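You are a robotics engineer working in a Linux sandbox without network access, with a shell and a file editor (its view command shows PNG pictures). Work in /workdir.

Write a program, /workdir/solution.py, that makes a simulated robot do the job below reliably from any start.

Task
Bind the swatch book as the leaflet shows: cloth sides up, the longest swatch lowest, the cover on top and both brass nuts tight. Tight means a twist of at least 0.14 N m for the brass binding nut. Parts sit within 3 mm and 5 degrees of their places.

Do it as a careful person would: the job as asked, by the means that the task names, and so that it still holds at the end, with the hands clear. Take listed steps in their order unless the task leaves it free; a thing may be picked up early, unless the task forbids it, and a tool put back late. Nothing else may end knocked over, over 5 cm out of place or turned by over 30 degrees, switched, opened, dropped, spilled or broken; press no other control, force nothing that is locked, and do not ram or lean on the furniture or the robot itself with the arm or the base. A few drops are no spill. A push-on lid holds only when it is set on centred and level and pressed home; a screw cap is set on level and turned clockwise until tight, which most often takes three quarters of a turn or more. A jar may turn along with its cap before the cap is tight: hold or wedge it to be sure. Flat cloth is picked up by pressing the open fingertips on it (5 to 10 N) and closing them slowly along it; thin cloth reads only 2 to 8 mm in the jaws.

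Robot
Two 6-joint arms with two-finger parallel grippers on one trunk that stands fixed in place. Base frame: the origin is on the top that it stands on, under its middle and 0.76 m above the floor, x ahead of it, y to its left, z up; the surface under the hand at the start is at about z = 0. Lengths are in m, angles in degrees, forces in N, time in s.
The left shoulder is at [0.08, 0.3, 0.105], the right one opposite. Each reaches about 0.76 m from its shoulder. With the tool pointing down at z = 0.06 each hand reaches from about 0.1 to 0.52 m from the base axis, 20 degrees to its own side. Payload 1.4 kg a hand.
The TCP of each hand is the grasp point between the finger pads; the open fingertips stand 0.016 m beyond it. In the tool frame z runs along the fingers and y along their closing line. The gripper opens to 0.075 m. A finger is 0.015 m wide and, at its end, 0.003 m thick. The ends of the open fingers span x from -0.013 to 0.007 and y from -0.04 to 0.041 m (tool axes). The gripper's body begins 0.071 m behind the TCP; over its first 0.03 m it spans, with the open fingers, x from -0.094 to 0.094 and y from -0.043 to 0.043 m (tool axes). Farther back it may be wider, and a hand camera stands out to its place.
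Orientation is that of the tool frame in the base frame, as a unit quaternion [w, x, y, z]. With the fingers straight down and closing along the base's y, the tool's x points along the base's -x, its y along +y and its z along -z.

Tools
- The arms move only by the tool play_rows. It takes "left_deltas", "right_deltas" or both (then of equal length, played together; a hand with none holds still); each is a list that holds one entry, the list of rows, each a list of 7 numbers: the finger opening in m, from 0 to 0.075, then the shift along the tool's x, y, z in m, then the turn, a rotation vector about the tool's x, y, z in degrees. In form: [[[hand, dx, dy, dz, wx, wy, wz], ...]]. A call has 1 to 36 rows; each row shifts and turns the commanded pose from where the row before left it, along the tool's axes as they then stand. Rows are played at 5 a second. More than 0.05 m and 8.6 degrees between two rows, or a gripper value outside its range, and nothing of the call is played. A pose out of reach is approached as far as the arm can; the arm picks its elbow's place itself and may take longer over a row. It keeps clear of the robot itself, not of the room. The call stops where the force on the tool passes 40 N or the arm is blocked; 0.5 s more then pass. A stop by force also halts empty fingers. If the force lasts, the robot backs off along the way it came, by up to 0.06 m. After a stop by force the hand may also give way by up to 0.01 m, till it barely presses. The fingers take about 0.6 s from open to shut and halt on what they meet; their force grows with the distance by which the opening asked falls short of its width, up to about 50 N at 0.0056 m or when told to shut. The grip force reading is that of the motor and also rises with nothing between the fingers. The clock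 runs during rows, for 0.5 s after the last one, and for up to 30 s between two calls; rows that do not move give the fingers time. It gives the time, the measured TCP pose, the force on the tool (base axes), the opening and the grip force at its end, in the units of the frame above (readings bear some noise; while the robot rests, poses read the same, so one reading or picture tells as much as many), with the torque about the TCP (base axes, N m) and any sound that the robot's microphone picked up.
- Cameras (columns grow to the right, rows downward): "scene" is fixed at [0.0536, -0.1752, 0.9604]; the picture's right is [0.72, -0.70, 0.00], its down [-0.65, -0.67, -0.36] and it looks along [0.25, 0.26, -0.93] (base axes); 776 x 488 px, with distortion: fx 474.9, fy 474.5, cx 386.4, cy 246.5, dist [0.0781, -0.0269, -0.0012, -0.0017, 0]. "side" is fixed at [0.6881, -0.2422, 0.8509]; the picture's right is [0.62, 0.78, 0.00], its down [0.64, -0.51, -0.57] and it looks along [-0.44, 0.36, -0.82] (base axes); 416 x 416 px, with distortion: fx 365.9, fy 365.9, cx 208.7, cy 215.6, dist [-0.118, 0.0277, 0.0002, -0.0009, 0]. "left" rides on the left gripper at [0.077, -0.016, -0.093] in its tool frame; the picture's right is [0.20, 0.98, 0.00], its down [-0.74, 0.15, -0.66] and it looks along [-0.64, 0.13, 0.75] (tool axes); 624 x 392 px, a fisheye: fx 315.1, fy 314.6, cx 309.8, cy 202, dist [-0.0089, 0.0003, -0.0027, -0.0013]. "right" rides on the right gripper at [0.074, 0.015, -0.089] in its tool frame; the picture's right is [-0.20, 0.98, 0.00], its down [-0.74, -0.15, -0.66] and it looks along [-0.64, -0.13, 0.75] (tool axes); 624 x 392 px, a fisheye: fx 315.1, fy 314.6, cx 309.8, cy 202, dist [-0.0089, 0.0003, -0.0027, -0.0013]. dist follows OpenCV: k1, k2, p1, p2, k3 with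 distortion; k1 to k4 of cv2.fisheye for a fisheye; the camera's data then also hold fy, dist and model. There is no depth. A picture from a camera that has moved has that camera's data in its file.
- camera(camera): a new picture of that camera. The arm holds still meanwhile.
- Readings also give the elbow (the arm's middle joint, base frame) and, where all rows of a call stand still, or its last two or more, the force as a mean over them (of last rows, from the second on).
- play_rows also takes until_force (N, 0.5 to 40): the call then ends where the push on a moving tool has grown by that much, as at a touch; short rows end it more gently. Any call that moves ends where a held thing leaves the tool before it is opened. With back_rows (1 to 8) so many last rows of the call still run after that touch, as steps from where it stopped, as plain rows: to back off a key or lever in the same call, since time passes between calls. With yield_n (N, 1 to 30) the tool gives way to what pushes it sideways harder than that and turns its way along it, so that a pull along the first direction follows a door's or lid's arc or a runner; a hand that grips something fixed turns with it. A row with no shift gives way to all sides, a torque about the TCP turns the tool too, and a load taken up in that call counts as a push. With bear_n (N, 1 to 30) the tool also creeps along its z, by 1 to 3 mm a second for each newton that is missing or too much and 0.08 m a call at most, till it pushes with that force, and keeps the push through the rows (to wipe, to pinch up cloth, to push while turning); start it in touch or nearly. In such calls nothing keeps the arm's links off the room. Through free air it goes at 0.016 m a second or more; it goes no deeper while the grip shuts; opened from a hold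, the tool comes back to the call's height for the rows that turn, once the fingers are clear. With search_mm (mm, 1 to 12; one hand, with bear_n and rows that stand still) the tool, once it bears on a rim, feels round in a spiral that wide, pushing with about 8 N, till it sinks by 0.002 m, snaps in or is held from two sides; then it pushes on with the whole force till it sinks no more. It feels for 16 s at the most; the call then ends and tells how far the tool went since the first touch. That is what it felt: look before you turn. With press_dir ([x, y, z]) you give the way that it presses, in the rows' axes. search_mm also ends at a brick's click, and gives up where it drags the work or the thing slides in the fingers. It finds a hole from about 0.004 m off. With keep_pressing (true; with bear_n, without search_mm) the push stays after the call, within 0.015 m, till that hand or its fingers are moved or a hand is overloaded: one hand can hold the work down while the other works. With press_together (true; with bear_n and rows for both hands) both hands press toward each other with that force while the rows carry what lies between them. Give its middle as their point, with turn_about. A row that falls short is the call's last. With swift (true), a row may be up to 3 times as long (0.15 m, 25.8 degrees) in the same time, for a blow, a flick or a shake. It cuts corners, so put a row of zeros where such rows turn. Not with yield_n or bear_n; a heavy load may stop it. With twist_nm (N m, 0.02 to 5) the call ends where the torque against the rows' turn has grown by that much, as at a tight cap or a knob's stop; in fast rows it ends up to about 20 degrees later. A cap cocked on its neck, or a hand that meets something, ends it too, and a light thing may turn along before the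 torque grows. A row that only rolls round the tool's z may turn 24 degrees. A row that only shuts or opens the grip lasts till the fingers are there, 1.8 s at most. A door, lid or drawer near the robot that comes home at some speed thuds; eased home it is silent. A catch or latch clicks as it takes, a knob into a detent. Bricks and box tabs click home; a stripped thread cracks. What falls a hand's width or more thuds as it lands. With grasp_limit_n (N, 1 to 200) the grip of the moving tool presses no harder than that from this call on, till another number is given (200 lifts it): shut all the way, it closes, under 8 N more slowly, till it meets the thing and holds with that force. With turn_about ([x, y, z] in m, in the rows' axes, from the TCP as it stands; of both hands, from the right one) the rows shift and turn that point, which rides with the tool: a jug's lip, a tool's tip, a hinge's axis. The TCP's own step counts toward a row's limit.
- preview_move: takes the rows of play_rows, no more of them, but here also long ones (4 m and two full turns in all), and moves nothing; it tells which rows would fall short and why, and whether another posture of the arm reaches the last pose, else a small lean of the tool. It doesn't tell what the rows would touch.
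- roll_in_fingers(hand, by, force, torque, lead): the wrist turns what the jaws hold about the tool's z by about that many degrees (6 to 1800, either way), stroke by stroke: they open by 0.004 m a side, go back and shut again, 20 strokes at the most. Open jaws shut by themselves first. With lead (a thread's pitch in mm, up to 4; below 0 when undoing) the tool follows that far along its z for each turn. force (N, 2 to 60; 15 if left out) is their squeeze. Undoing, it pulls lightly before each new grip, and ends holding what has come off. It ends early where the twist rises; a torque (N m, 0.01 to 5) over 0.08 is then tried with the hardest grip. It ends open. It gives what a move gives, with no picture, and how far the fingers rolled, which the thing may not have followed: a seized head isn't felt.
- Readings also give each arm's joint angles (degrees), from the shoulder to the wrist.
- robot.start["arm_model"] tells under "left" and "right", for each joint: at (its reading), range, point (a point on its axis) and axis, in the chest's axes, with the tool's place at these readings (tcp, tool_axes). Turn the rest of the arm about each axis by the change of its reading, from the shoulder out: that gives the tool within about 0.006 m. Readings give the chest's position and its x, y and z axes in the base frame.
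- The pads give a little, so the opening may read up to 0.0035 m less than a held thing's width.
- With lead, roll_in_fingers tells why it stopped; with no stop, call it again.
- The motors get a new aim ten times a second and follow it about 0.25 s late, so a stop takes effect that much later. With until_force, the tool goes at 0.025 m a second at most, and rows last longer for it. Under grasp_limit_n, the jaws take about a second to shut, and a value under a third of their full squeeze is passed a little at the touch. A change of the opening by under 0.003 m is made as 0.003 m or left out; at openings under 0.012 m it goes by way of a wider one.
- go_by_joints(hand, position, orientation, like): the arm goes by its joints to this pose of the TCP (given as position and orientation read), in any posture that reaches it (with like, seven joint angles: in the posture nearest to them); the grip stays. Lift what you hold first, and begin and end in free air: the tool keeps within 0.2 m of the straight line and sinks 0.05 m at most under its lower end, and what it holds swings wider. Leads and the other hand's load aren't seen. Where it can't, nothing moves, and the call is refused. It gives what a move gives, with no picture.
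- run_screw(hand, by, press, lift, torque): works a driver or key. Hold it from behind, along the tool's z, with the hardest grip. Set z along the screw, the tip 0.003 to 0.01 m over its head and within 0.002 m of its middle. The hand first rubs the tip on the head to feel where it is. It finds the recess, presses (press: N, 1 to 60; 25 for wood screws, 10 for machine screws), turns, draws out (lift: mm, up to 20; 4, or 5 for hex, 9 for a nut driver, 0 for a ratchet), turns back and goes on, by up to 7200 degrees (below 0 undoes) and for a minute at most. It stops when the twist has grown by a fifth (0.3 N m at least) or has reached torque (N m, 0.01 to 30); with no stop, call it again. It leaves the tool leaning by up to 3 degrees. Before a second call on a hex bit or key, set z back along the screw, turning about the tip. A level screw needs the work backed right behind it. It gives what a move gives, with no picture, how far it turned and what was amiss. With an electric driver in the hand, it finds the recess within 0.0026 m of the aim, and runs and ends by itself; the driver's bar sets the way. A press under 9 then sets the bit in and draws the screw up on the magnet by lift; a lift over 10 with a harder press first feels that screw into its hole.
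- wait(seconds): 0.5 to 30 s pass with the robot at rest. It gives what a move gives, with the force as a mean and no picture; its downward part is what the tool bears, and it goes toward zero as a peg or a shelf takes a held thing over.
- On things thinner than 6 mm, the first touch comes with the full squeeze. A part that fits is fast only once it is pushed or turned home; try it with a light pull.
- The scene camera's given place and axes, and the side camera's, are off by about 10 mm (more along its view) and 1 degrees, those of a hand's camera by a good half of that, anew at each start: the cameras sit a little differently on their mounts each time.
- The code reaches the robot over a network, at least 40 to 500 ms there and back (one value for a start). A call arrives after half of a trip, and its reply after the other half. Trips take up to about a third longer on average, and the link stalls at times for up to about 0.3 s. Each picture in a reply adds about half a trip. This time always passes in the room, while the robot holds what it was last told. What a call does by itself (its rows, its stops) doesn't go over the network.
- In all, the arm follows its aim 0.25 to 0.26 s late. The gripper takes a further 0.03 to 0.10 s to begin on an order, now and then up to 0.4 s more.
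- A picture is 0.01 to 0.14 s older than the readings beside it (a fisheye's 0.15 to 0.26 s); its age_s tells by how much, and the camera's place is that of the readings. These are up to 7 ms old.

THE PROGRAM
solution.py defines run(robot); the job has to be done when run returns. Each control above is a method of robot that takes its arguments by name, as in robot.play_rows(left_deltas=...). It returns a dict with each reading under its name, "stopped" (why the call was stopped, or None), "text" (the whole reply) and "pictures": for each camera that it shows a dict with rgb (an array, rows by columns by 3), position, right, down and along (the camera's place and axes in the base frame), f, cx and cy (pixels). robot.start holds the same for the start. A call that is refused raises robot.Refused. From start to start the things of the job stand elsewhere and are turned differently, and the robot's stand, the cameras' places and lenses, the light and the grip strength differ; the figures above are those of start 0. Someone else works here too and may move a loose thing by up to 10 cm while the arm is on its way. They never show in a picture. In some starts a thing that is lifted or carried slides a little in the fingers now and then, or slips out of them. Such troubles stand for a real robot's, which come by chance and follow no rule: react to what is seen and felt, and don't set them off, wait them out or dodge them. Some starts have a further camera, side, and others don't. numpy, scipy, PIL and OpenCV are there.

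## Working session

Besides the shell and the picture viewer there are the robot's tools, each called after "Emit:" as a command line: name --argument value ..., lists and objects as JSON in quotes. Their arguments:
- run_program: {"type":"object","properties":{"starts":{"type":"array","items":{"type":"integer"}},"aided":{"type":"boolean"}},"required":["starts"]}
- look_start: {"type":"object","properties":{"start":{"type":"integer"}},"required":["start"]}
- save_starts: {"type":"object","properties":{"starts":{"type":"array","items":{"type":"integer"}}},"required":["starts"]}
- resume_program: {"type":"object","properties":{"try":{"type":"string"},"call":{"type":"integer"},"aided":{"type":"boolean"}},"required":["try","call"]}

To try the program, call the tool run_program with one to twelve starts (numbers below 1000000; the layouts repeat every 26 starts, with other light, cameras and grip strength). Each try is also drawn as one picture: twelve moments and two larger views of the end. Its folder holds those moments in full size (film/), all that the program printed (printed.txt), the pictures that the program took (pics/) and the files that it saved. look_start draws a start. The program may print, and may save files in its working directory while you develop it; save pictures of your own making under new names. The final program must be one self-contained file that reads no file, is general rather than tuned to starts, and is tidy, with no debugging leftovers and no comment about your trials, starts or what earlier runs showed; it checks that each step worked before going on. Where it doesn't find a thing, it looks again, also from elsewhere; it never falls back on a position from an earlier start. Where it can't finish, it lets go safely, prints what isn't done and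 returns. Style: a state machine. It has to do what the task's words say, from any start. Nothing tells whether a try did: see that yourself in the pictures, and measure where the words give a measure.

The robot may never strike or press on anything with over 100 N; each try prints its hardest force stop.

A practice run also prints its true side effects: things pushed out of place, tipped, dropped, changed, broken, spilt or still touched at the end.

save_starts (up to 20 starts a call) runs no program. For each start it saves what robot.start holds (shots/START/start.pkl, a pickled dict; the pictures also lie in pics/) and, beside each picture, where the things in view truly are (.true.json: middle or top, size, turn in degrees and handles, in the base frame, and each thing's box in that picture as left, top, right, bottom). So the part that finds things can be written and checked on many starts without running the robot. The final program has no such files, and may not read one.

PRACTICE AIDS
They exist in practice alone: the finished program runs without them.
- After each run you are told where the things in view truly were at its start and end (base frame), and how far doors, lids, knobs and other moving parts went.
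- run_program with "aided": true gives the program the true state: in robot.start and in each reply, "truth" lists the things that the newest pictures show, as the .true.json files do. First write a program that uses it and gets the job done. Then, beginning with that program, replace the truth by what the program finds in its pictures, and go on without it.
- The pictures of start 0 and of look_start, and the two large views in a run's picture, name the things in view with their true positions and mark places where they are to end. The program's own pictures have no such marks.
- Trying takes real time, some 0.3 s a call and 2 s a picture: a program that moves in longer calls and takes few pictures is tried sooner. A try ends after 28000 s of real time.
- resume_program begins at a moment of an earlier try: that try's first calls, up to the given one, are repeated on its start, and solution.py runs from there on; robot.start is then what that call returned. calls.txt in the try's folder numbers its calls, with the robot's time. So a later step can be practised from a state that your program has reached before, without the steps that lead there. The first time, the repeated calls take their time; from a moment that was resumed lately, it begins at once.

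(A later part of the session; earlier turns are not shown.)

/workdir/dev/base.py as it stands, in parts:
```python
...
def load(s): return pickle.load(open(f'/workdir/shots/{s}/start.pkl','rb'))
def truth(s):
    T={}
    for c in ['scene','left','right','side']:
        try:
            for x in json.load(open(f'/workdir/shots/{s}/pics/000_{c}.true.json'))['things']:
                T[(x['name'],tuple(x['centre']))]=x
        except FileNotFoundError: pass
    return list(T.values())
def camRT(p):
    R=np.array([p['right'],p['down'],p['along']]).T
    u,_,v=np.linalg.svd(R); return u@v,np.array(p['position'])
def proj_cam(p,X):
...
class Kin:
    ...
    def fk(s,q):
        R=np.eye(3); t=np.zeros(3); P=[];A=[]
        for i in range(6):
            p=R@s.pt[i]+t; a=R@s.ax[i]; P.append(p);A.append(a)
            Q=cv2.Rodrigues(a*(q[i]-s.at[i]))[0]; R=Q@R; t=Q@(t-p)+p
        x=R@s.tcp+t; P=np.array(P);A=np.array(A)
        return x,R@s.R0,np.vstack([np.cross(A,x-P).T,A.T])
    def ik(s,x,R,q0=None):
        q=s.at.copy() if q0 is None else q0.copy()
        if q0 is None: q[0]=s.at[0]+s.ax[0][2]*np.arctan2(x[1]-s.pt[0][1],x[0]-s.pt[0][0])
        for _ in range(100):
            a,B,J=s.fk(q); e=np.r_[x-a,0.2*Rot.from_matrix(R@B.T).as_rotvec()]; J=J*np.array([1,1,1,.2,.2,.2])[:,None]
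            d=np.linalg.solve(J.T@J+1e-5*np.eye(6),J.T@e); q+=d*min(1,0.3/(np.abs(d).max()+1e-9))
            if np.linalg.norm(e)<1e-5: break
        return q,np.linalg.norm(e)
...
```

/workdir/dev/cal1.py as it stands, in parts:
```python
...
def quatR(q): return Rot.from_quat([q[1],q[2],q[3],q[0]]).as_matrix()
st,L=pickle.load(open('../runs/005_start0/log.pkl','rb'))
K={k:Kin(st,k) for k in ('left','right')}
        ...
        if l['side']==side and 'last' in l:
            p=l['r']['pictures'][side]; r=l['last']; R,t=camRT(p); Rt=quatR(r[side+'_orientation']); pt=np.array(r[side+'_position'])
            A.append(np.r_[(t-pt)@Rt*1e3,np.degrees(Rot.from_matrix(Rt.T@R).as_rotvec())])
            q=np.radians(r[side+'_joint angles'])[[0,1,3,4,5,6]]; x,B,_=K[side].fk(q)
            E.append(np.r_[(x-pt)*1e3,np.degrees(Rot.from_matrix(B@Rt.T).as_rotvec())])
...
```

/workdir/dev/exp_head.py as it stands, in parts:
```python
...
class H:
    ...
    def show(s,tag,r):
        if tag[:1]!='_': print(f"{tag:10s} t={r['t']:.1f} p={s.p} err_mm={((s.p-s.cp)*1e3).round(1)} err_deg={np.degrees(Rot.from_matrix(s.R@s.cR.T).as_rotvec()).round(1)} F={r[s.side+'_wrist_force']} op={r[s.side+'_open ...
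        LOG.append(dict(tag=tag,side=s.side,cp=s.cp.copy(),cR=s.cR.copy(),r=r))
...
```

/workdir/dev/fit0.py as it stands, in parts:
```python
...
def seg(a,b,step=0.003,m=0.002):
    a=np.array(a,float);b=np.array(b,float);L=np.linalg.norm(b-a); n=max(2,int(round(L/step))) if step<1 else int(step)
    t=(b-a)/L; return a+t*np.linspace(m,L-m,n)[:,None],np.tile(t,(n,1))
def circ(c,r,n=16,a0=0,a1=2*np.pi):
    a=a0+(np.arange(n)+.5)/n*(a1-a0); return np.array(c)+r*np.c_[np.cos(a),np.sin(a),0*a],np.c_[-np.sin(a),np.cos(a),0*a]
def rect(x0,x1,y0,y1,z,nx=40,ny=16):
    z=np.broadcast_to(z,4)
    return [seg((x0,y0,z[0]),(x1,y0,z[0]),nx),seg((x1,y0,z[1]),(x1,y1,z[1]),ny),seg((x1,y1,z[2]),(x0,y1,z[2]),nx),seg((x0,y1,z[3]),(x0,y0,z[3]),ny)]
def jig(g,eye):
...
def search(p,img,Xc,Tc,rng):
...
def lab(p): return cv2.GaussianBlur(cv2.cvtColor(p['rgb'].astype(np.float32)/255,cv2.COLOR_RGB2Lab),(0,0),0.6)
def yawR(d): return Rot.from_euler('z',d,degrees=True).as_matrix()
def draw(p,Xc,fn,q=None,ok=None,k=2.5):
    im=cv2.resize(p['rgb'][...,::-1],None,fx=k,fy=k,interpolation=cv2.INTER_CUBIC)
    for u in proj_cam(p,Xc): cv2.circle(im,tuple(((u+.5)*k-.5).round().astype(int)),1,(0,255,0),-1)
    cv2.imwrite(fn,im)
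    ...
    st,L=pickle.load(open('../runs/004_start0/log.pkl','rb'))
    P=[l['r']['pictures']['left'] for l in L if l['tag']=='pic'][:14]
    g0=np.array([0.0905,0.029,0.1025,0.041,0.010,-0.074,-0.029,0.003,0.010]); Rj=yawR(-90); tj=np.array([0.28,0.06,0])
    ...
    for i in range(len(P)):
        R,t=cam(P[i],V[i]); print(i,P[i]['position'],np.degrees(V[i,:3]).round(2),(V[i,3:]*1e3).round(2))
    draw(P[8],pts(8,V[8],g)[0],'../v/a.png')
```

View /workdir/v/a.png

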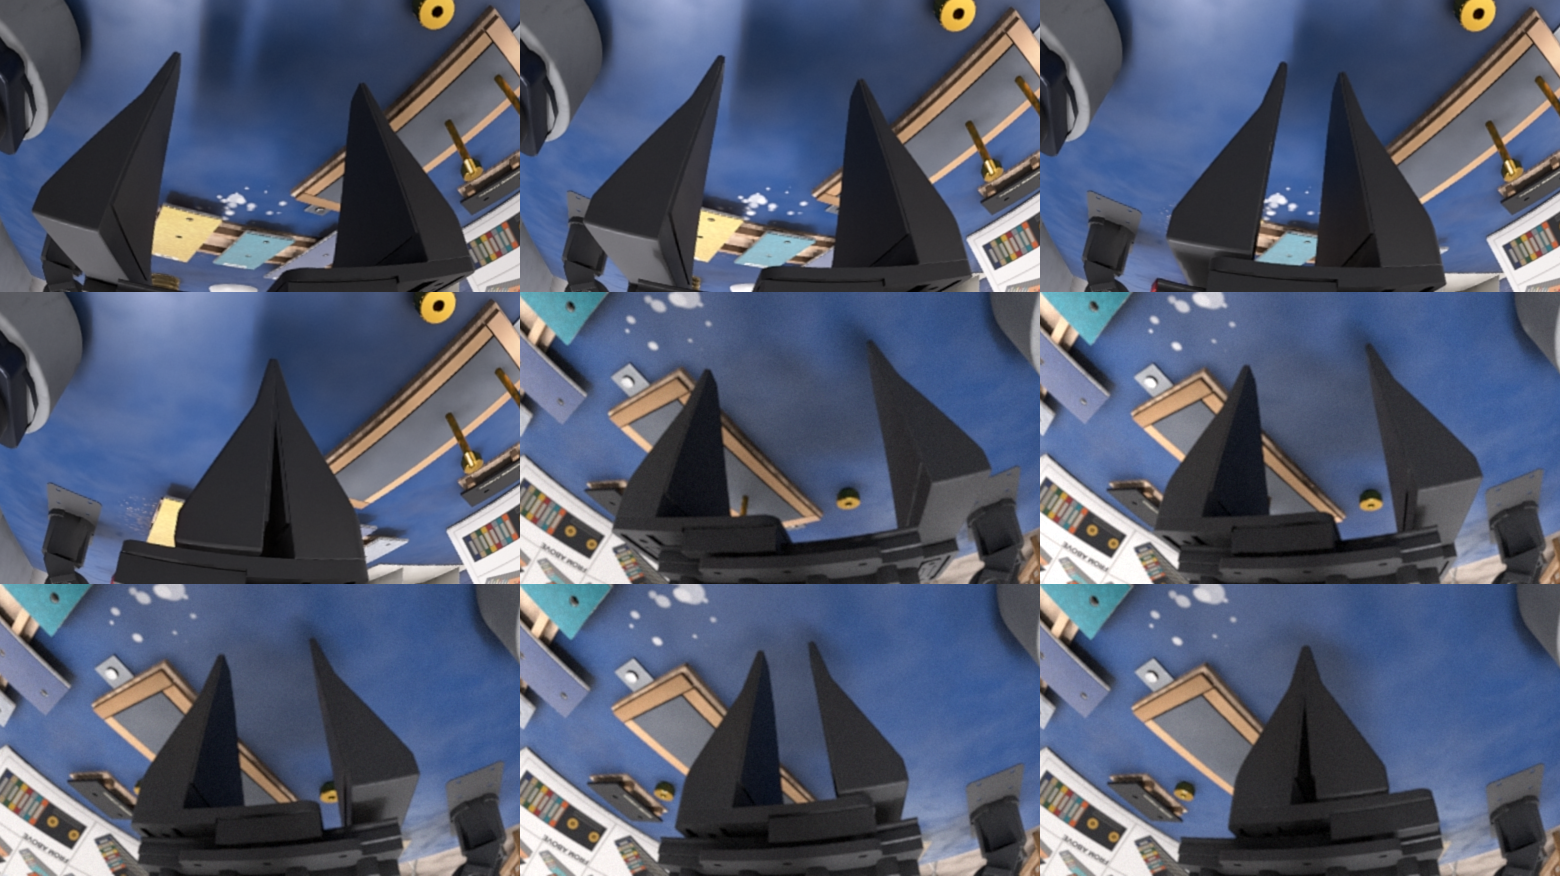

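```bash
cd /workdir/dev; cat > cal2.py <<'EOF'
from fit0 import *
import sys
def quatR(q): return Rot.from_quat([q[1],q[2],q[3],q[0]]).as_matrix()
st,L=pickle.load(open('../runs/005_start0/log.pkl','rb'))
g=np.array([0.0905,0.0295,0.1025,0.042,0.009,-0.0765,-0.0285,0.0028,0.010]); Rj=yawR(-90); tj=np.array([0.28,0.06,0])
def fit(p,I,R,t,rngs,prior=(0.03,0.01)):
    R0,t0=R,t
    for rng in rngs:
        X,T=jig(g,(t-tj)@Rj); X=X@Rj.T+tj; T=T@Rj.T
        q,n,ok=search(p,I,(X-t)@R,T@R,rng)
        for _ in range(4):
            f=lambda v:((proj_cam(p,(X-t-v[3:])@(Rot.from_rotvec(v[:3]).as_matrix()@R))-q)*n).sum(1)[ok]
            r=f(np.zeros(6)); J=np.array([(f(e*1e-6)-r)/1e-6 for e in np.eye(6)]).T
            w=1/(1+(r/(0.25*rng))**2)/(0.25*rng)**2/5; W=np.diag(1/np.repeat(prior,3)**2)
            e=np.r_[Rot.from_matrix(R@R0.T).as_rotvec(),t-t0]
            H=J.T@(J*w[:,None])+W; v=-np.linalg.solve(H,J.T@(w*r)+W@e); R=Rot.from_rotvec(v[:3]).as_matrix()@R; t=t+v[3:]
    return R,t,(abs(r)<0.7).sum(),ok.sum(),np.sqrt(np.diag(np.linalg.inv(H)))
out=[]
for side in ('left','right'):
    D=[l for l in L if l['side']==side and 'last' in l]
    A=np.vstack([np.c_[quatR(l['last'][side+'_orientation']),np.eye(3)] for l in D]); b=np.concatenate([np.array(l['r']['pictures'][side]['position'])-l['last'][side+'_position'] for l in D])
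    x=np.linalg.lstsq(A,b,rcond=None)[0]; print(side,x*1e3,(A@x-b).std()*1e3)
    for l in D:
        if l['tag'] not in('jig','rep'): continue
        p=l['r']['pictures'][side]; I=lab(p); R,t=camRT(p); best=None; rg=np.random.default_rng(0)
        for k in range(12):
            v=np.r_[rg.normal(0,0.025,3),rg.normal(0,0.004,3)]+(np.array([0,-0.04,0.007,-.008,-.002,-.001]) if side=='left' else 0)
            f=fit(p,I,Rot.from_rotvec(v[:3]).as_matrix()@R,t+v[3:],(14,10,7,4,3,2,2))
            if best is None or f[2]>best[2]: best=f
        Rt,tt,n,m,sd=best; out.append(dict(side=side,tag=l['tag'],p=p,last=l['last'],R=Rt,t=tt,n=n,m=m,sd=sd))
        print(l['tag'],np.round(l['last'][side+'_joint angles']).astype(int),np.degrees(Rot.from_matrix(Rt@R.T).as_rotvec()).round(1),((tt-t)*1e3).round(1),n,m,(sd[3:].max()*1e3).round(1))
pickle.dump(out,open('cal2.pkl','wb'))
EOF
time python3 cal2.py
```

```text
left [ 77.4835 -16.0778 -93.2965   1.4856   0.504    0.6381] 0.1784935420123097
jig [ 47   4   0 100  68 104  16] [ 0.1 -2.   0.3] [-3.9 -7.4 -9. ] 214 294 0.9
jig [47 19  0 76 88 93 15] [ 0.1 -3.5  0.5] [ -8.6  -7.1 -14.4] 250 302 1.3
jig [ 40   4   0 108  51  96  39] [ 0.4 -1.4  0.5] [-1.1 -6.4 -7.6] 166 192 0.7
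jig [ 46  -8   0 114  53 101 -32] [ 0.4 -2.1  1. ] [-6.4 -8.2 -2.4] 206 267 0.8
jig [36 13  0 92 77 83  4] [ 0.9 -1.8  0.2] [-3.5 -8.6 -8.7] 239 284 1.0
jig [ 50  14   0  90  78 102  29] [-0.9 -1.2  0.1] [-1.3 -3.1 -6.6] 222 262 0.9
jig [42 -1  0 95 77 86 -9] [ 1.1 -2.3  0.7] [ -7.4 -11.2  -5. ] 247 310 1.3
jig [48  9  0 98 75 97 13] [-0.7 -1.2  0.2] [-1.9 -3.9 -6.9] 195 257 1.1
jig [ 40  14   0  77  85  87 -67] [ 0.4 -1.6  0.1] [-5.7 -9.3 -4. ] 252 298 1.2
jig [ 55  16   0  93  71 100 -16] [-0.4 -2.5  0.6] [ -6.6  -6.6 -10.8] 192 242 0.9
jig [ 53   3   0 108  63 107 -10] [-0.  -1.5  0.4] [-4.3 -7.7 -5.8] 219 266 0.7
jig [ 33 -12   0 104  72  88 -58] [-0.  -2.3  0.4] [-7.3 -7.4 -5.3] 253 283 1.3
jig [ 38 -10   0 102  78  94 -20] [ 0.  -2.9  0.7] [-8.3 -6.5 -8.6] 246 287 1.8
jig [ 41  -5   0 109  63  92  55] [ 0.5 -2.3  0.8] [ -2.8  -5.9 -10. ] 210 290 1.0
jig [ 47   2   0  98  84  94 -12] [ 0.6 -1.9  0.8] [-5.7 -9.8 -5.2] 220 284 1.2
jig [44  8  0 90 88 95 17] [ 0.5 -1.6  0.2] [-2.5 -8.8 -8.8] 235 288 1.4
jig [ 49   6   0  91  86  94 -86] [-0.1 -2.2 -0. ] [-9.4 -7.9 -4.1] 235 295 1.1
jig [ 42 -11   0 108  77  92  -2] [ 1.1 -2.   1. ] [ -7.9 -10.6  -2.5] 208 281 1.5
jig [  44    7    0   91   81   77 -108] [ 0.4 -2.2 -0. ] [-9.1 -8.  -1.4] 198 266 1.1
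jig [ 46  -6   0 112  57  76  -4] [ 0.7 -1.7  1.2] [-4.7 -9.8 -6.1] 205 296 0.9
jig [ 49   3   0 105  75  83 -60] [-0.2 -2.6  0.5] [-8.6 -6.  -6.2] 223 282 0.8
jig [ 51   0   0 112  59  97  19] [-0.1 -2.3  0.7] [ -3.1  -6.9 -10.8] 197 283 0.8
jig [ 46  -1   0 107  66  92   4] [ 0.5 -1.8  0.7] [-4.7 -9.1 -6.6] 209 288 1.0
jig [ 49   6   0 102  66  85  27] [ 0.4 -2.4  0.8] [ -4.2  -7.3 -12. ] 195 291 0.9
jig [ 44 -13   0 113  69  99 -57] [ 0.1 -2.   0.3] [-6.8 -7.7 -3. ] 251 311 1.2
jig [  45  -17    0  127   52   87 -110] [ 0.1 -1.2  0.3] [-5.8 -5.9 -0.9] 202 294 0.7
jig [ 44 -11   0 126  45  82  20] [ 0.1 -2.8  0.7] [ -3.7  -7.8 -11.6] 203 261 0.8
jig [ 28 -10   0 106  81  78 -60] [ 0.6 -2.2  0.4] [-7.3 -6.9 -2.5] 255 311 1.4
jig [ 52   5   0 103  77  87  18] [-0.4 -3.2  0.2] [ -5.5  -5.7 -16.4] 170 230 1.4
jig [39  8  0 94 83 81  5] [ 0.8 -1.8  0.3] [-4.  -9.2 -8. ] 223 281 1.2
rep [ 46   1   0 120  53  87 -81] [ 0.3 -1.3  0.4] [-4.9 -5.3 -2.1] 172 255 0.4
rep [ 46   0   0 120  53  87 -80] [ 0.3 -1.3  0.3] [-6.1 -6.1 -2.3] 178 258 0.4
rep [ 46   0   0 120  53  87 -81] [ 0.3 -1.3  0.5] [-5.  -5.  -2.1] 170 255 0.4
rep [ 46   1   0 120  53  87 -80] [ 0.4 -1.4  0.3] [-6.2 -6.1 -2.2] 159 260 0.4
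rep [ 46   0   0 120  53  87 -80] [ 0.3 -1.3  0.3] [-5.7 -5.9 -1.6] 179 265 0.4
rep [ 46   1   0 120  53  87 -81] [ 0.4 -1.3  0.4] [-5.1 -5.3 -2. ] 161 257 0.4
rep [ 46   0   0 121  53  87 -81] [ 0.3 -1.3  0.3] [-5.9 -6.  -2. ] 170 257 0.4
rep [ 46   0   0 121  53  86 -81] [ 0.3 -1.3  0.5] [-5.4 -4.9 -2.1] 171 254 0.4
rep [ 46   1   0 120  52  87 -81] [ 0.4 -1.3  0.1] [-5.7 -6.3 -2. ] 169 261 0.4
rep [ 46   0   0 120  53  87 -81] [ 0.3 -1.4  0.4] [-5.9 -5.9 -2. ] 168 260 0.4
rep [ 46   1   0 120  53  87 -80] [ 0.3 -1.3  0.6] [-5.6 -5.  -2. ] 161 256 0.4
rep [ 46   0   0 121  53  87 -81] [ 0.3 -1.3  0.4] [-5.4 -5.4 -2.1] 171 260 0.4
rep [ 46   1   0 120  53  87 -80] [ 0.3 -1.3  0.4] [-5.7 -5.7 -2.1] 170 259 0.4
rep [ 46   0   0 121  52  87 -81] [ 0.3 -1.3  0.4] [-5.4 -5.5 -1.9] 172 257 0.4
right [ 73.8981  15.2855 -88.9717   0.2788   0.3924  -0.5711] 0.20848045185601397
jig [ 53  30   0  71  87  93 -52] [-1.5 -0.8  2.4] [ 5.4 -0.9 16.3] 249 308 1.4
jig [ 53  30   0  71  88  93 -49] [-1.6 -1.2  2.4] [ 4.  -1.3 16.1] 233 310 1.3
jig [ 62  27   0  90  66  96 -52] [-1.6 -2.1  1.9] [ 3.5 -5.6 18.4] 146 168 1.2
jig [  49   38    0   64   87   88 -111] [-1.   0.2  1.5] [12.8  0.1  9.1] 133 172 2.2
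jig [ 54  26   0  82  70  87 -66] [-1.8 -0.4  2.1] [ 9.3 -6.5 12.7] 215 291 1.1
jig [ 52  38   0  70  87  87 -31] [-1.5 -1.5  2.6] [ 3.5 -1.7 16.9] 237 275 1.2
jig [  53   29    0   83   64   97 -100] [-1.1  1.6  1.1] [ 7.9 -2.6  4.1] 128 161 1.9
jig [ 54  41   0  69  78  96 -19] [-1.7 -1.9  2.5] [-3.  -3.2 16.4] 130 174 1.1
jig [ 58  31   0  81  70  92 -74] [-2.  -0.2  2.2] [10.9 -2.8 14.3] 153 205 1.3
jig [ 58  41   0  63  88  90 -36] [-1.7 -2.   2.6] [ 2.5 -2.5 16.9] 274 305 0.9
jig [ 55  31   0  70  78  94 -48] [-2.1 -1.1  2.1] [ 2.4 -4.7 15.8] 216 295 1.1
jig [ 54  35   0  66  84  99 -95] [-0.9  0.8  1.6] [10.9 -0.8  9.7] 139 182 2.5
jig [  52   35    0   67   78   94 -118] [-2.5  1.7  2.2] [11.6 -2.9  2.9] 130 147 2.8
jig [ 53  30   0  75  72  92 -89] [-1.5  0.7  1.6] [10.9 -4.8  9.1] 200 266 2.0
real	0m16.522s
user	0m16.581s
sys	0m0.192s
```

```bash
cd /workdir/dev; cat > cal3.py <<'EOF'
from fit0 import *
def quatR(q): return Rot.from_quat([q[1],q[2],q[3],q[0]]).as_matrix()
st,L=pickle.load(open('../runs/005_start0/log.pkl','rb'))
D=[d for d in pickle.load(open('cal2.pkl','rb')) if d['side']=='left']; K=Kin(st,'left')
Rj=yawR(-90); tj=np.array([0.28,0.06,0])
g0=np.array([0.0905,0.0295,0.1025,0.042,0.009,-0.0765,-0.0285,0.0028,0.010])
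m0=np.array([77.4835,-16.0778,-93.2965])*1e-3; b0=np.array([1.4856,0.504,0.6381])*1e-3; Rm=Rot.from_rotvec(np.radians([-34.3335,-27.9169,74.6851])).as_matrix()
prev=None; dirs={}
for l in L:
    if l['side']=='left' and 'last' not in l:
        q=np.radians(l['r']['left_joint angles'])[[0,1,3,4,5,6]]
        if prev is not None: dr=np.where(abs(q-prev)>0.006,np.sign(q-prev),dr)
        else: dr=np.zeros(6)
        prev=q; dirs[l['r']['t']]=dr
for d in D:
    R,t=camRT(d['p']); Rt=R@Rm.T; pt=t-b0-Rt@m0
    d['q']=K.ik(pt,Rt,np.radians(d['last']['left_joint angles'])[[0,1,3,4,5,6]])[0]; d['I']=lab(d['p']); d['dir']=dirs[d['last']['t']]
    x,B,J=K.fk(d['q']); c=x+B@np.array([-0.04,0,-0.12]); d['lev']=(J[:3]+np.cross(J[3:].T,c-x).T)[2]
def cam(d,k,v):
    q=d['q']+k[:6]+k[12:18]*d['lev']+k[18:24]*d['dir']; x,B,_=K.fk(q)
    return Rot.from_rotvec(v[:3]).as_matrix()@B@Rot.from_rotvec(k[6:9]).as_matrix()@Rm,x+B@(m0+k[9:12])+v[3:]
def pts(d,R,t,g,eye):
    X,T=jig(g,eye); return (X@Rj.T+tj-t)@R,T@Rj.T@R
sk=np.r_[[0.03]*6,[0.015]*3,[0.006]*3,[0,0.1,0.1,0.1,0.1,0.1],[0.003]*6]+1e-9
# start: kinematic fit to single poses
k=least_squares(lambda k:np.concatenate([np.r_[Rot.from_matrix(cam(d,k,np.zeros(6))[0]@d['R'].T).as_rotvec()/0.006,(cam(d,k,np.zeros(6))[1]-d['t'])/0.001] for d in D]+[k/sk]),np.zeros(24),x_scale=sk).x
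N=len(D); V=np.zeros((N,6)); g=g0.copy(); sg=np.array([1,1,1,1,1,2,2,.5,.3])*1e-3; sv=np.r_[[0.001]*3,[0.0003]*3]
for it,rng in enumerate((4,3,3,2,2,2,2,2,2)):
    n=33+6*N; H=np.zeros((n,n)); b=np.zeros(n); res=[]
    for i,d in enumerate(D):
        R,t=cam(d,k,V[i]); eye=(t-tj)@Rj; q,nn,ok=search(d['p'],d['I'],*pts(d,R,t,g,eye),rng)
        f=lambda x:((proj_cam(d['p'],pts(d,*cam(d,k+x[:24],V[i]+x[33:]),g+x[24:33],eye)[0])-q)*nn).sum(1)[ok]
        r=f(np.zeros(39)); J=np.array([(f(e*1e-6)-r)/1e-6 for e in np.eye(39)]).T; w=1/(1+(r/0.5)**2)/0.25/4
        ix=np.r_[0:33,33+6*i:39+6*i]; H[np.ix_(ix,ix)]+=J.T@(J*w[:,None]); b[ix]+=J.T@(w*r); res.append(r)
    W=1/np.r_[sk,sg,np.tile(sv,N)]**2; x=-np.linalg.solve(H+np.diag(W),b+W*np.r_[k,g-g0,V.ravel()]); k+=x[:24]; g+=x[24:33]; V+=x[33:].reshape(N,6)
    print(np.median(abs(np.concatenate(res))).round(3),(g*1e3).round(2))
print('dq',np.degrees(k[:6]),'mount',np.degrees(k[6:9]),k[9:12]*1e3,'\nsag deg/m',np.degrees(k[12:18]),'\nbacklash',np.degrees(k[18:]))
print('resid',np.degrees(V[:,:3].std(0)),V[:,3:].std(0)*1e3)
pickle.dump((k,g),open('cal3.pkl','wb'))
d=D[32]; R,t=cam(d,k,V[32]); draw(d['p'],pts(d,R,t,g,(t-tj)@Rj)[0],'../v/a.png')
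EOF
time python3 cal3.py
```

```text
1.163 [ 91.01  29.58 103.21  41.8    9.44 -77.15 -29.05   2.69  10.66]
0.702 [ 91.19  29.58 103.48  41.66   9.77 -77.38 -29.26   2.66  11.  ]
0.53 [ 91.24  29.58 103.57  41.51  10.02 -77.45 -29.33   2.64  11.17]
0.441 [ 91.24  29.57 103.57  41.37  10.22 -77.46 -29.36   2.63  11.28]
0.38 [ 91.23  29.55 103.57  41.23  10.36 -77.44 -29.36   2.63  11.35]
0.328 [ 91.21  29.53 103.58  41.1   10.46 -77.4  -29.33   2.64  11.39]
0.296 [ 91.2   29.52 103.6   40.97  10.52 -77.35 -29.29   2.65  11.41]
0.272 [ 91.19  29.5  103.61  40.84  10.57 -77.31 -29.25   2.65  11.43]
0.254 [ 91.17  29.5  103.61  40.74  10.6  -77.28 -29.21   2.66  11.43]
dq [ 1.0304 -1.8723  2.0659 -1.2055  1.0079  1.1029] mount [-0.3421 -0.1055 -0.2206] [-1.8734 -1.0125  5.6768] 
sag deg/m [  0.      -3.2882   5.2665 -14.9762 -19.3884  -0.9105] 
backlash [-0.0469 -0.0167  0.0088  0.0048  0.0377 -0.0388]
resid [0.049  0.0464 0.0515] [0.365  0.3591 0.1237]
real	0m10.828s
user	0m10.760s
sys	0m0.264s
```

View /workdir/v/a.png

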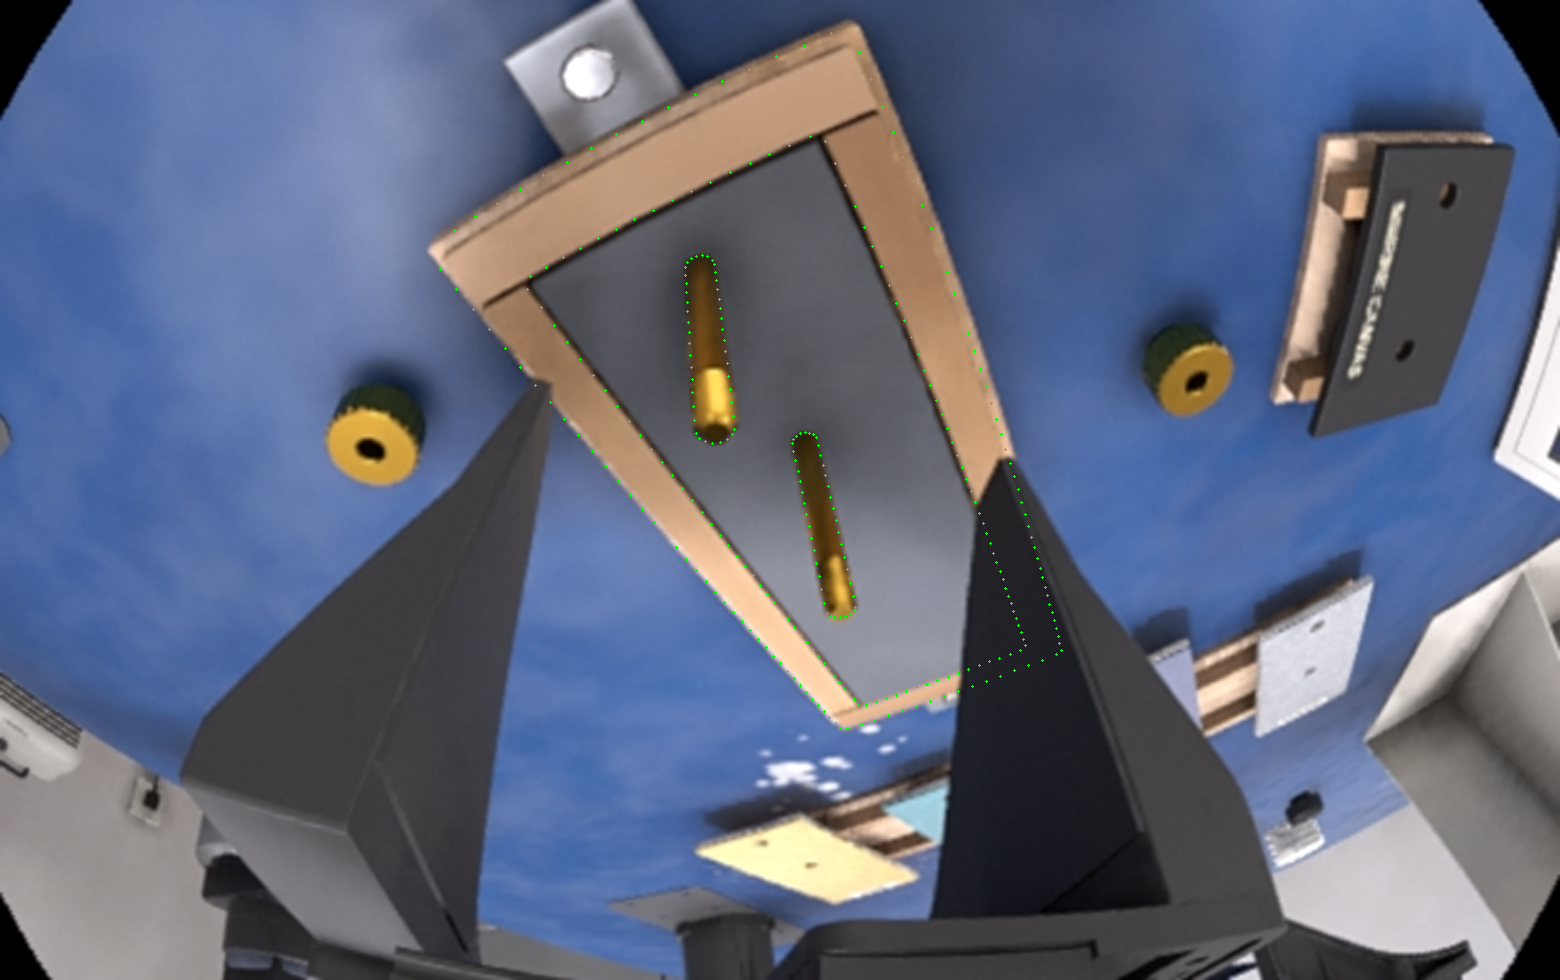

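```bash
cd /workdir/dev; python3 - <<'EOF'
s=open('cal3.py').read()
s=s.replace("g0=np.array([0.0905,0.0295,0.1025,0.042,0.009,-0.0765,-0.0285,0.0028,0.010])",'''g0=np.array([91,29.5,10,90.5,29,10,103,39.5,10,105,42,6,-77,-29,2.65,10,56.2])*1e-3
def jig(g,eye):
    a,b,z,a2,b2,z2,ar,br,zr,A,B,zp,x1,x2,r,zb,zt=g; S=[]
    def line(ax,s,o,z,h,n):
        p=np.zeros((2,3)); p[:,ax]=s*o; p[:,1-ax]=(-h,h); p[:,2]=z; return seg(p[0],p[1],n)
    for ax,n in ((0,16),(1,40)):
        for s in (1,-1):
            e=s*eye[ax]
            o,zz=((a,b)[ax],z) if e>(.091,.0295)[ax] else ((a2,b2)[ax],z2)
            S.append(line(ax,s,o,zz,(.028,.089)[ax],n))
            C=[((ar,br)[ax],zr),((A,B)[ax],zp),((A,B)[ax],0)]; C0=[((.103,.0395)[ax],.01),((.105,.042)[ax],.006),((.105,.042)[ax],0)]
            o,zz=C[np.argmax([(c[0]-e)/(eye[2]-c[1]) for c in C0])]
            S.append(line(ax,s,o,zz,(.038,.1)[ax],n))
    for x in (x1,x2):
        d=np.array([x-eye[0],-eye[1],0]); d/=np.linalg.norm(d); n=np.array([-d[1],d[0],0]); an=np.arctan2(d[1],d[0])
        for s in (1,-1): S.append(seg(np.array([x,0,zb])+s*r*n,np.array([x,0,0.056])+s*r*n,14))
        S.append(circ((x,0,zb),r,8,an+np.pi/2,an+1.5*np.pi))
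        S.append(circ((x,0,zt),r,8,an-np.pi/2,an+np.pi/2))
    return np.vstack([s[0] for s in S]),np.vstack([s[1] for s in S])
G=len(g0)''')
s=s.replace("sg=np.array([1,1,1,1,1,2,2,.5,.3])*1e-3","sg=np.array([2]*15+[.05,2])*1e-3")
s=s.replace("33+6*N","24+G+6*N").replace("x[33:]","x[24+G:]").replace("x[24:33]","x[24:24+G]").replace("np.zeros(39)","np.zeros(30+G)").replace("np.eye(39)","np.eye(30+G)").replace("np.r_[0:33,33+6*i:39+6*i]","np.r_[0:24+G,24+G+6*i:30+G+6*i]")
s=s.replace("(4,3,3,2,2,2,2,2,2)","(4,4,3,3,3,3)+(2,)*16").replace("    print(np.median","    if it%5==1: print(np.median").replace("(r/0.5)**2","(r/(0.25*rng))**2")
open('cal3.py','w').write(s)
EOF
time python3 cal3.py
```

```text
0.374 [ 91.02  29.49   8.12  91.31  29.5    8.28 103.33  39.84   8.22 105.16  42.65   4.66 -77.37 -29.29   2.66   9.8   54.12]
0.198 [ 91.12  29.56   8.88  91.3   29.52   8.6  103.27  39.88   8.5  105.11  42.77   4.73 -77.32 -29.29   2.67   9.94  54.49]
0.174 [ 91.18  29.57   9.15  91.29  29.53   8.71 103.23  39.9    8.63 105.12  42.85   4.64 -77.31 -29.29   2.67   9.97  54.62]
0.174 [ 91.18  29.57   9.15  91.28  29.53   8.71 103.23  39.9    8.63 105.12  42.86   4.64 -77.31 -29.29   2.67   9.97  54.62]
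0.174 [ 91.18  29.57   9.15  91.28  29.53   8.71 103.23  39.91   8.63 105.12  42.86   4.64 -77.3  -29.29   2.67   9.97  54.62]
dq [ 0.9067 -1.9602  1.5804 -1.3297  0.8687  0.9884] mount [-0.3561  0.1751 -0.1866] [-2.6578 -1.0348  6.0437] 
sag deg/m [  0.      -3.7592   2.8574 -12.9894 -24.1942   0.2738] 
backlash [-0.0502 -0.0117  0.0083  0.001   0.0435 -0.0422]
resid [0.0496 0.0461 0.0572] [0.3723 0.3464 0.1678]
real	0m29.357s
user	0m55.680s
sys	0m0.220s
```

```bash
cd /workdir/dev; python3 - <<'EOF'
from fit0 import *
st,L=pickle.load(open('../runs/005_start0/log.pkl','rb'))
P=[l['r']['pictures'][l['side']] for l in L if l['tag']=='fing']
print([l['last'][l['side']+'_opening'] for l in L if l['tag']=='fing'])
def z(im,x,y,w,h,k): 
    o=cv2.resize((255*(im[y:y+h,x:x+w,::-1]/255.)**0.6).astype(np.uint8),None,fx=k,fy=k,interpolation=cv2.INTER_CUBIC)
    for a in range(x+(-x)%20,x+w,20): cv2.line(o,(int((a-x+.5)*k),0),(int((a-x+.5)*k),8),(0,255,255)); cv2.putText(o,str(a),(int((a-x+.5)*k)-12,20),0,.4,(0,255,255))
    for a in range(y+(-y)%20,y+h,20): cv2.line(o,(0,int((a-y+.5)*k)),(8,int((a-y+.5)*k)),(0,255,255)); cv2.putText(o,str(a),(10,int((a-y+.5)*k)+4),0,.4,(0,255,255))
    return o
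cv2.imwrite('../v/a.png',z(P[0]['rgb'],60,135,460,257,3.6))
s=cv2.imread('../shots/12/pics/000_side.png'); 
EOF
```

```text
[0.0749, 0.0551, 0.04, 0.0209, 0.0, 0.0749, 0.0551, 0.04, 0.0209, 0.0]
```

View /workdir/v/a.png

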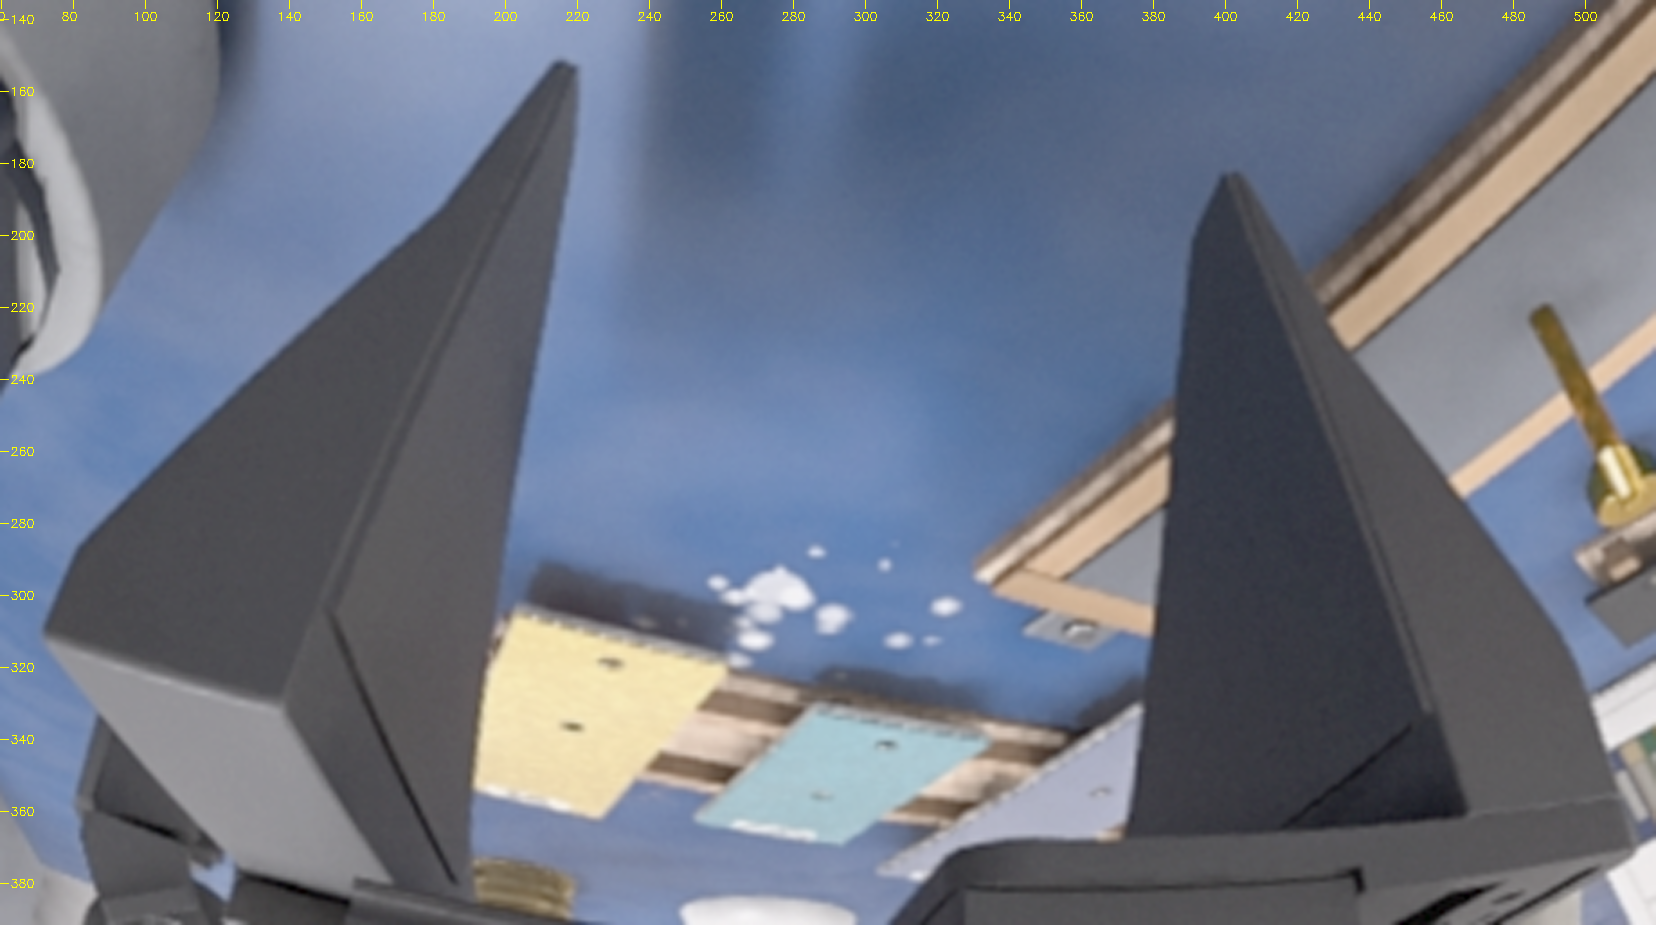

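```bash
cd /workdir/dev; cat > fing.py <<'EOF'
from fit0 import *
st,L=pickle.load(open('../runs/005_start0/log.pkl','rb'))
k,_=pickle.load(open('cal3.pkl','rb'))
NOM={'left':(np.array([77.3,-16.,-93.3])*1e-3,Rot.from_rotvec(np.radians([-34.38,-27.94,74.70])).as_matrix()),'right':(np.array([77.3,16.,-93.3])*1e-3,Rot.from_rotvec(np.radians([-29.51,-36.25,96.81])).as_matrix())}
def ray(p,u):
    x=(np.array(u,float)-[p['cx'],p['cy']])/[p['f'],p['fy']]; r=np.linalg.norm(x); th=r; d=p['dist']
    for _ in range(5): t2=th*th; th=r/(1+t2*(d[0]+t2*(d[1]+t2*(d[2]+t2*d[3]))))
    return np.r_[x/r*np.sin(th),np.cos(th)]
F=[(l['side'],l['r']['pictures'][l['side']],l['last'][l['side']+'_opening']) for l in L if l['tag']=='fing']
p=F[0][1]; t=np.array([77.4835,-16.0778,-93.2965])*1e-3+k[9:12]; R=Rot.from_rotvec(k[6:9]).as_matrix()@NOM['left'][1]
A=[(219.5,153),(218,180),(191,360),(214.5,151.5),(183,192.5),(82,287)]; B=[(399.5,183),(391.5,201),(374,360),(404,183),(434,231),(493,312)]
V0=[]
for i,(a,b) in enumerate(zip(A,B)):
    da=R@ray(p,a)*[1,-1,1]; oa=t*[1,-1,1]; db=R@ray(p,b)
    if i==2: x=t+db*(0.0375-t[1])/db[1]
    else: s=np.linalg.lstsq(np.c_[da,-db],t-oa,rcond=None)[0]; x=t+s[1]*db
    V0.append(x-[0,0.0375,0]); print((V0[-1]*1e3).round(1))
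V0=np.array(V0)
def fingers(V,op):
    S=[seg(V[0],V[1],6,0.0015),seg(V[1],V[2],20,0.003),seg(V[3],V[4],12,0.0015),seg(V[4],V[5],20,0.003),seg(V[0],V[3],2,0.0005)]
    X=np.vstack([s[0] for s in S])+[0,op/2,0]; T=np.vstack([s[1] for s in S]); m=np.array([1,-1,1])
    return np.vstack([X,X*m]),np.vstack([T,T*m])
def cam(side,v): return Rot.from_rotvec(v[:3]).as_matrix()@NOM[side][1],NOM[side][0]+v[3:]
def pts(side,v,V,op):
    R,t=cam(side,v); X,T=fingers(V,op); return (X-t)@R,T@R
D=[dict(side=s,p=p,op=o,g=0 if s=='left' else 1) for s,p,o in F if o>0.03]
for s in range(1,26):
    S=load(s)
    for side in NOM: D.append(dict(side=side,p=S['pictures'][side],op=0.0749,g=D[-1]['g']+1))
N=D[-1]['g']+1; M=np.zeros((N,6)); V=V0.copy()
for d in D:
    d['I']=lab(d['p'])
    gx=cv2.Sobel(d['I'],cv2.CV_32F,1,0)/8; gy=cv2.Sobel(d['I'],cv2.CV_32F,0,1)/8; gx=cv2.GaussianBlur(gx,(0,0),1.5); gy=cv2.GaussianBlur(gy,(0,0),1.5)
    best=(-1,)
    for dx in np.arange(-9,9.1,1):
      for dy in np.arange(-9,9.1,1):
        for dz in (-6,-3,0,3,6):
            v=np.r_[0,0,0,NOM[d['side']][1]@[dx,dy,dz]*1e-3]; Xc,Tc=pts(d['side'],v,V,d['op']) if 0 else ((lambda X,T,R,t:((X-t)@R,T@R))(*d.setdefault('XT',fingers(V,d['op']) if 'XT' not in d else None),*cam(d['side'],v)))
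            u=proj_cam(d['p'],Xc); tt=proj_cam(d['p'],Xc+1e-4*Tc)-u; tt/=np.linalg.norm(tt,axis=1)[:,None]; iu=u.round().astype(int).clip(0,[623,391])
            s=np.minimum(np.linalg.norm(gx[iu[:,1],iu[:,0]]*-tt[:,1:]+gy[iu[:,1],iu[:,0]]*tt[:,:1],axis=1),3).sum()
            if s>best[0]: best=(s,v)
    if d['op']>0.07: M[d['g']]=best[1]
sv=np.r_[[0.008]*3,[0.004]*3]; sV=np.array([[2,.5,2]]*3+[[2,2,2]]*3)*1e-3; sV[2]=[.004,.0005,.0005]
for it,rng in enumerate((5,4,4,3,3,3,2,2,2,2)):
    n=18+6*N; H=np.zeros((n,n)); b=np.zeros(n); res=[]
    for d in D:
        i=d['g']; q,nn,ok=search(d['p'],d['I'],*pts(d['side'],M[i],V,d['op']),rng)
        f=lambda x:((proj_cam(d['p'],pts(d['side'],M[i]+x[18:],V+x[:18].reshape(6,3),d['op'])[0])-q)*nn).sum(1)[ok]
        r=f(np.zeros(24)); J=np.array([(f(e*1e-6)-r)/1e-6 for e in np.eye(24)]).T; w=1/(1+(r/(.25*rng))**2)/0.25/4
        ix=np.r_[0:18,18+6*i:24+6*i]; H[np.ix_(ix,ix)]+=J.T@(J*w[:,None]); b[ix]+=J.T@(w*r); res.append(r); d['n']=(abs(r)<.7).sum()
    W=1/np.r_[sV.ravel(),np.tile(sv,N)]**2; x=-np.linalg.solve(H+np.diag(W),b+W*np.r_[(V-V0).ravel(),M.ravel()]); V+=x[:18].reshape(6,3); M+=x[18:].reshape(N,6)
print(np.median(abs(np.concatenate(res)))); print((V*1e3).round(2)); print([int(d['n']) for d in D])
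M2=np.c_[np.degrees(M[:,:3]),M[:,3:]*1e3]; print(M2[:6].round(2)); print(M2[0::2].mean(0),M2[0::2].std(0)); print(M2[1::2].mean(0),M2[1::2].std(0)); print(abs(M2).max(0))
EOF
time python3 fing.py
```

```text
[ 3.8  1.  18.3]
[-5.1  0.2 16.3]
[-48.2   0.  -40.1]
[ 4.1  3.2 18.6]
[  6.7   6.7 -12.4]
[ -2.5  30.2 -41.6]
0.11442430689930808
[[  4.23   0.25  17.18]
 [ -7.57  -0.34  14.56]
 [-55.45   2.44 -39.83]
 [  5.78   2.55  16.25]
 [  5.87   7.42 -11.16]
 [  6.    21.48 -45.13]]
[116, 119, 113, 112, 112, 109, 110, 112, 108, 116, 111, 115, 107, 117, 116, 116, 114, 117, 102, 113, 115, 116, 117, 117, 108, 116, 117, 112, 110, 109, 120, 107, 110, 113, 114, 113, 117, 114, 116, 116, 108, 114, 110, 116, 114, 114, 114, 111, 117, 115, 107, 114, 114, 116, 110, 107]
[[ -0.19  -0.08   0.06  -1.86  -0.17   6.07]
 [ -0.42  -0.14  -0.06   6.72   1.39 -10.52]
 [  0.04  -0.05  -0.24  -3.34  -5.21  -4.02]
 [ -0.6   -0.29   0.25  -4.69   0.45   0.71]
 [  0.54   0.07  -0.55   3.81  -2.    -1.44]
 [ -0.47   0.01   0.    -6.24  -1.73   6.57]]
[-0.0988 -0.0366 -0.0998 -0.8265 -0.1278  0.398 ] [0.3483 0.1748 0.2808 4.7195 2.4712 5.6086]
[-0.1161  0.0324 -0.0735 -0.0182  1.2299  0.2117] [0.3029 0.2751 0.2679 5.548  3.2689 5.8961]
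[ 0.8529  0.5844  0.8381 11.7807  8.2811 11.3049]
real	0m12.226s
user	0m11.960s
sys	0m0.285s
```

```bash
cd /workdir/dev; cat > geo.py <<'EOF'
exec(open('cal3.py').read().split("prev=None")[0])
k,g=pickle.load(open('cal3.pkl','rb'))
def eye(l):
    p=l['r']['pictures']['left']; R,t=camRT(p); Rt=R@Rm.T; pt=t-b0-Rt@m0
    q=K.ik(pt,Rt,np.radians(l['last']['left_joint angles'])[[0,1,3,4,5,6]])[0]
    x,B,J=K.fk(q); c=x+B@np.array([-0.04,0,-0.12]); lev=(J[:3]+np.cross(J[3:].T,c-x).T)[2]
    x,B,_=K.fk(q+k[:6]+k[12:18]*lev); return p,B@Rot.from_rotvec(k[6:9]).as_matrix()@Rm,x+B@(m0+k[9:12])
T={x['name'].split()[0] if 'canvas' in x['name'] else x['name']:x for x in truth(0)}
def plate(g,L):
    h1,h2,r,w,dl=g
    S=rect(0,L+dl,-w,w,0,30,14)+[circ((h1,0,0),r,20),circ((h2,0,0),r,20)]
    return np.vstack([s[0] for s in S]),np.vstack([s[1] for s in S])
tiles=[]
for l in L:
    if l['side']=='left' and 'last' in l and l['tag'] in('rack','jig'):
        p,R,t=eye(l); I=lab(p)
        for name in ('beige','red','orange','green','swatch book cover'):
            x=T[name]; Lx=x['size'][0]; Ro=yawR(x['yaw']); to=np.array(x['centre'])+[0,0,.002]-Ro[:,0]*Lx/2
            u=proj_cam(p,(np.array([[0,0,0],[.06,0,0]])@Ro.T+to-t)@R)
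            if (u[:,0]>20).all() and (u[:,0]<600).all() and (u[:,1]>10).all() and (u[:,1]<250).all() and np.linalg.norm(to-t)<0.2:
                xs=np.arange(-.02,.18,.0004); ys=np.arange(.045,-.045,-.0004); X=np.stack(np.broadcast_arrays(xs[None],ys[:,None],0.),-1)
                uv=proj_cam(p,(X@Ro.T+to-t)@R).astype(np.float32); o=cv2.remap(p['rgb'],uv[...,0],uv[...,1],cv2.INTER_CUBIC)
                for a in range(0,180,10): cv2.line(o,(int((a+20)/.4),0),(int((a+20)/.4),12 if a%50==0 else 6),(255,255,0))
                tiles.append(o); print(name,l['tag'],np.linalg.norm(to-t).round(3))
tiles=tiles[-9:]; tiles+=[tiles[0]*0]*(-len(tiles)%3)
cv2.imwrite('../v/a.png',np.vstack([np.hstack(tiles[i:i+3]) for i in range(0,len(tiles),3)])[...,::-1])
EOF
python3 geo.py
```

```text
orange rack 0.13
green rack 0.169
orange rack 0.137
green rack 0.112
orange rack 0.18
swatch book cover rack 0.176
```

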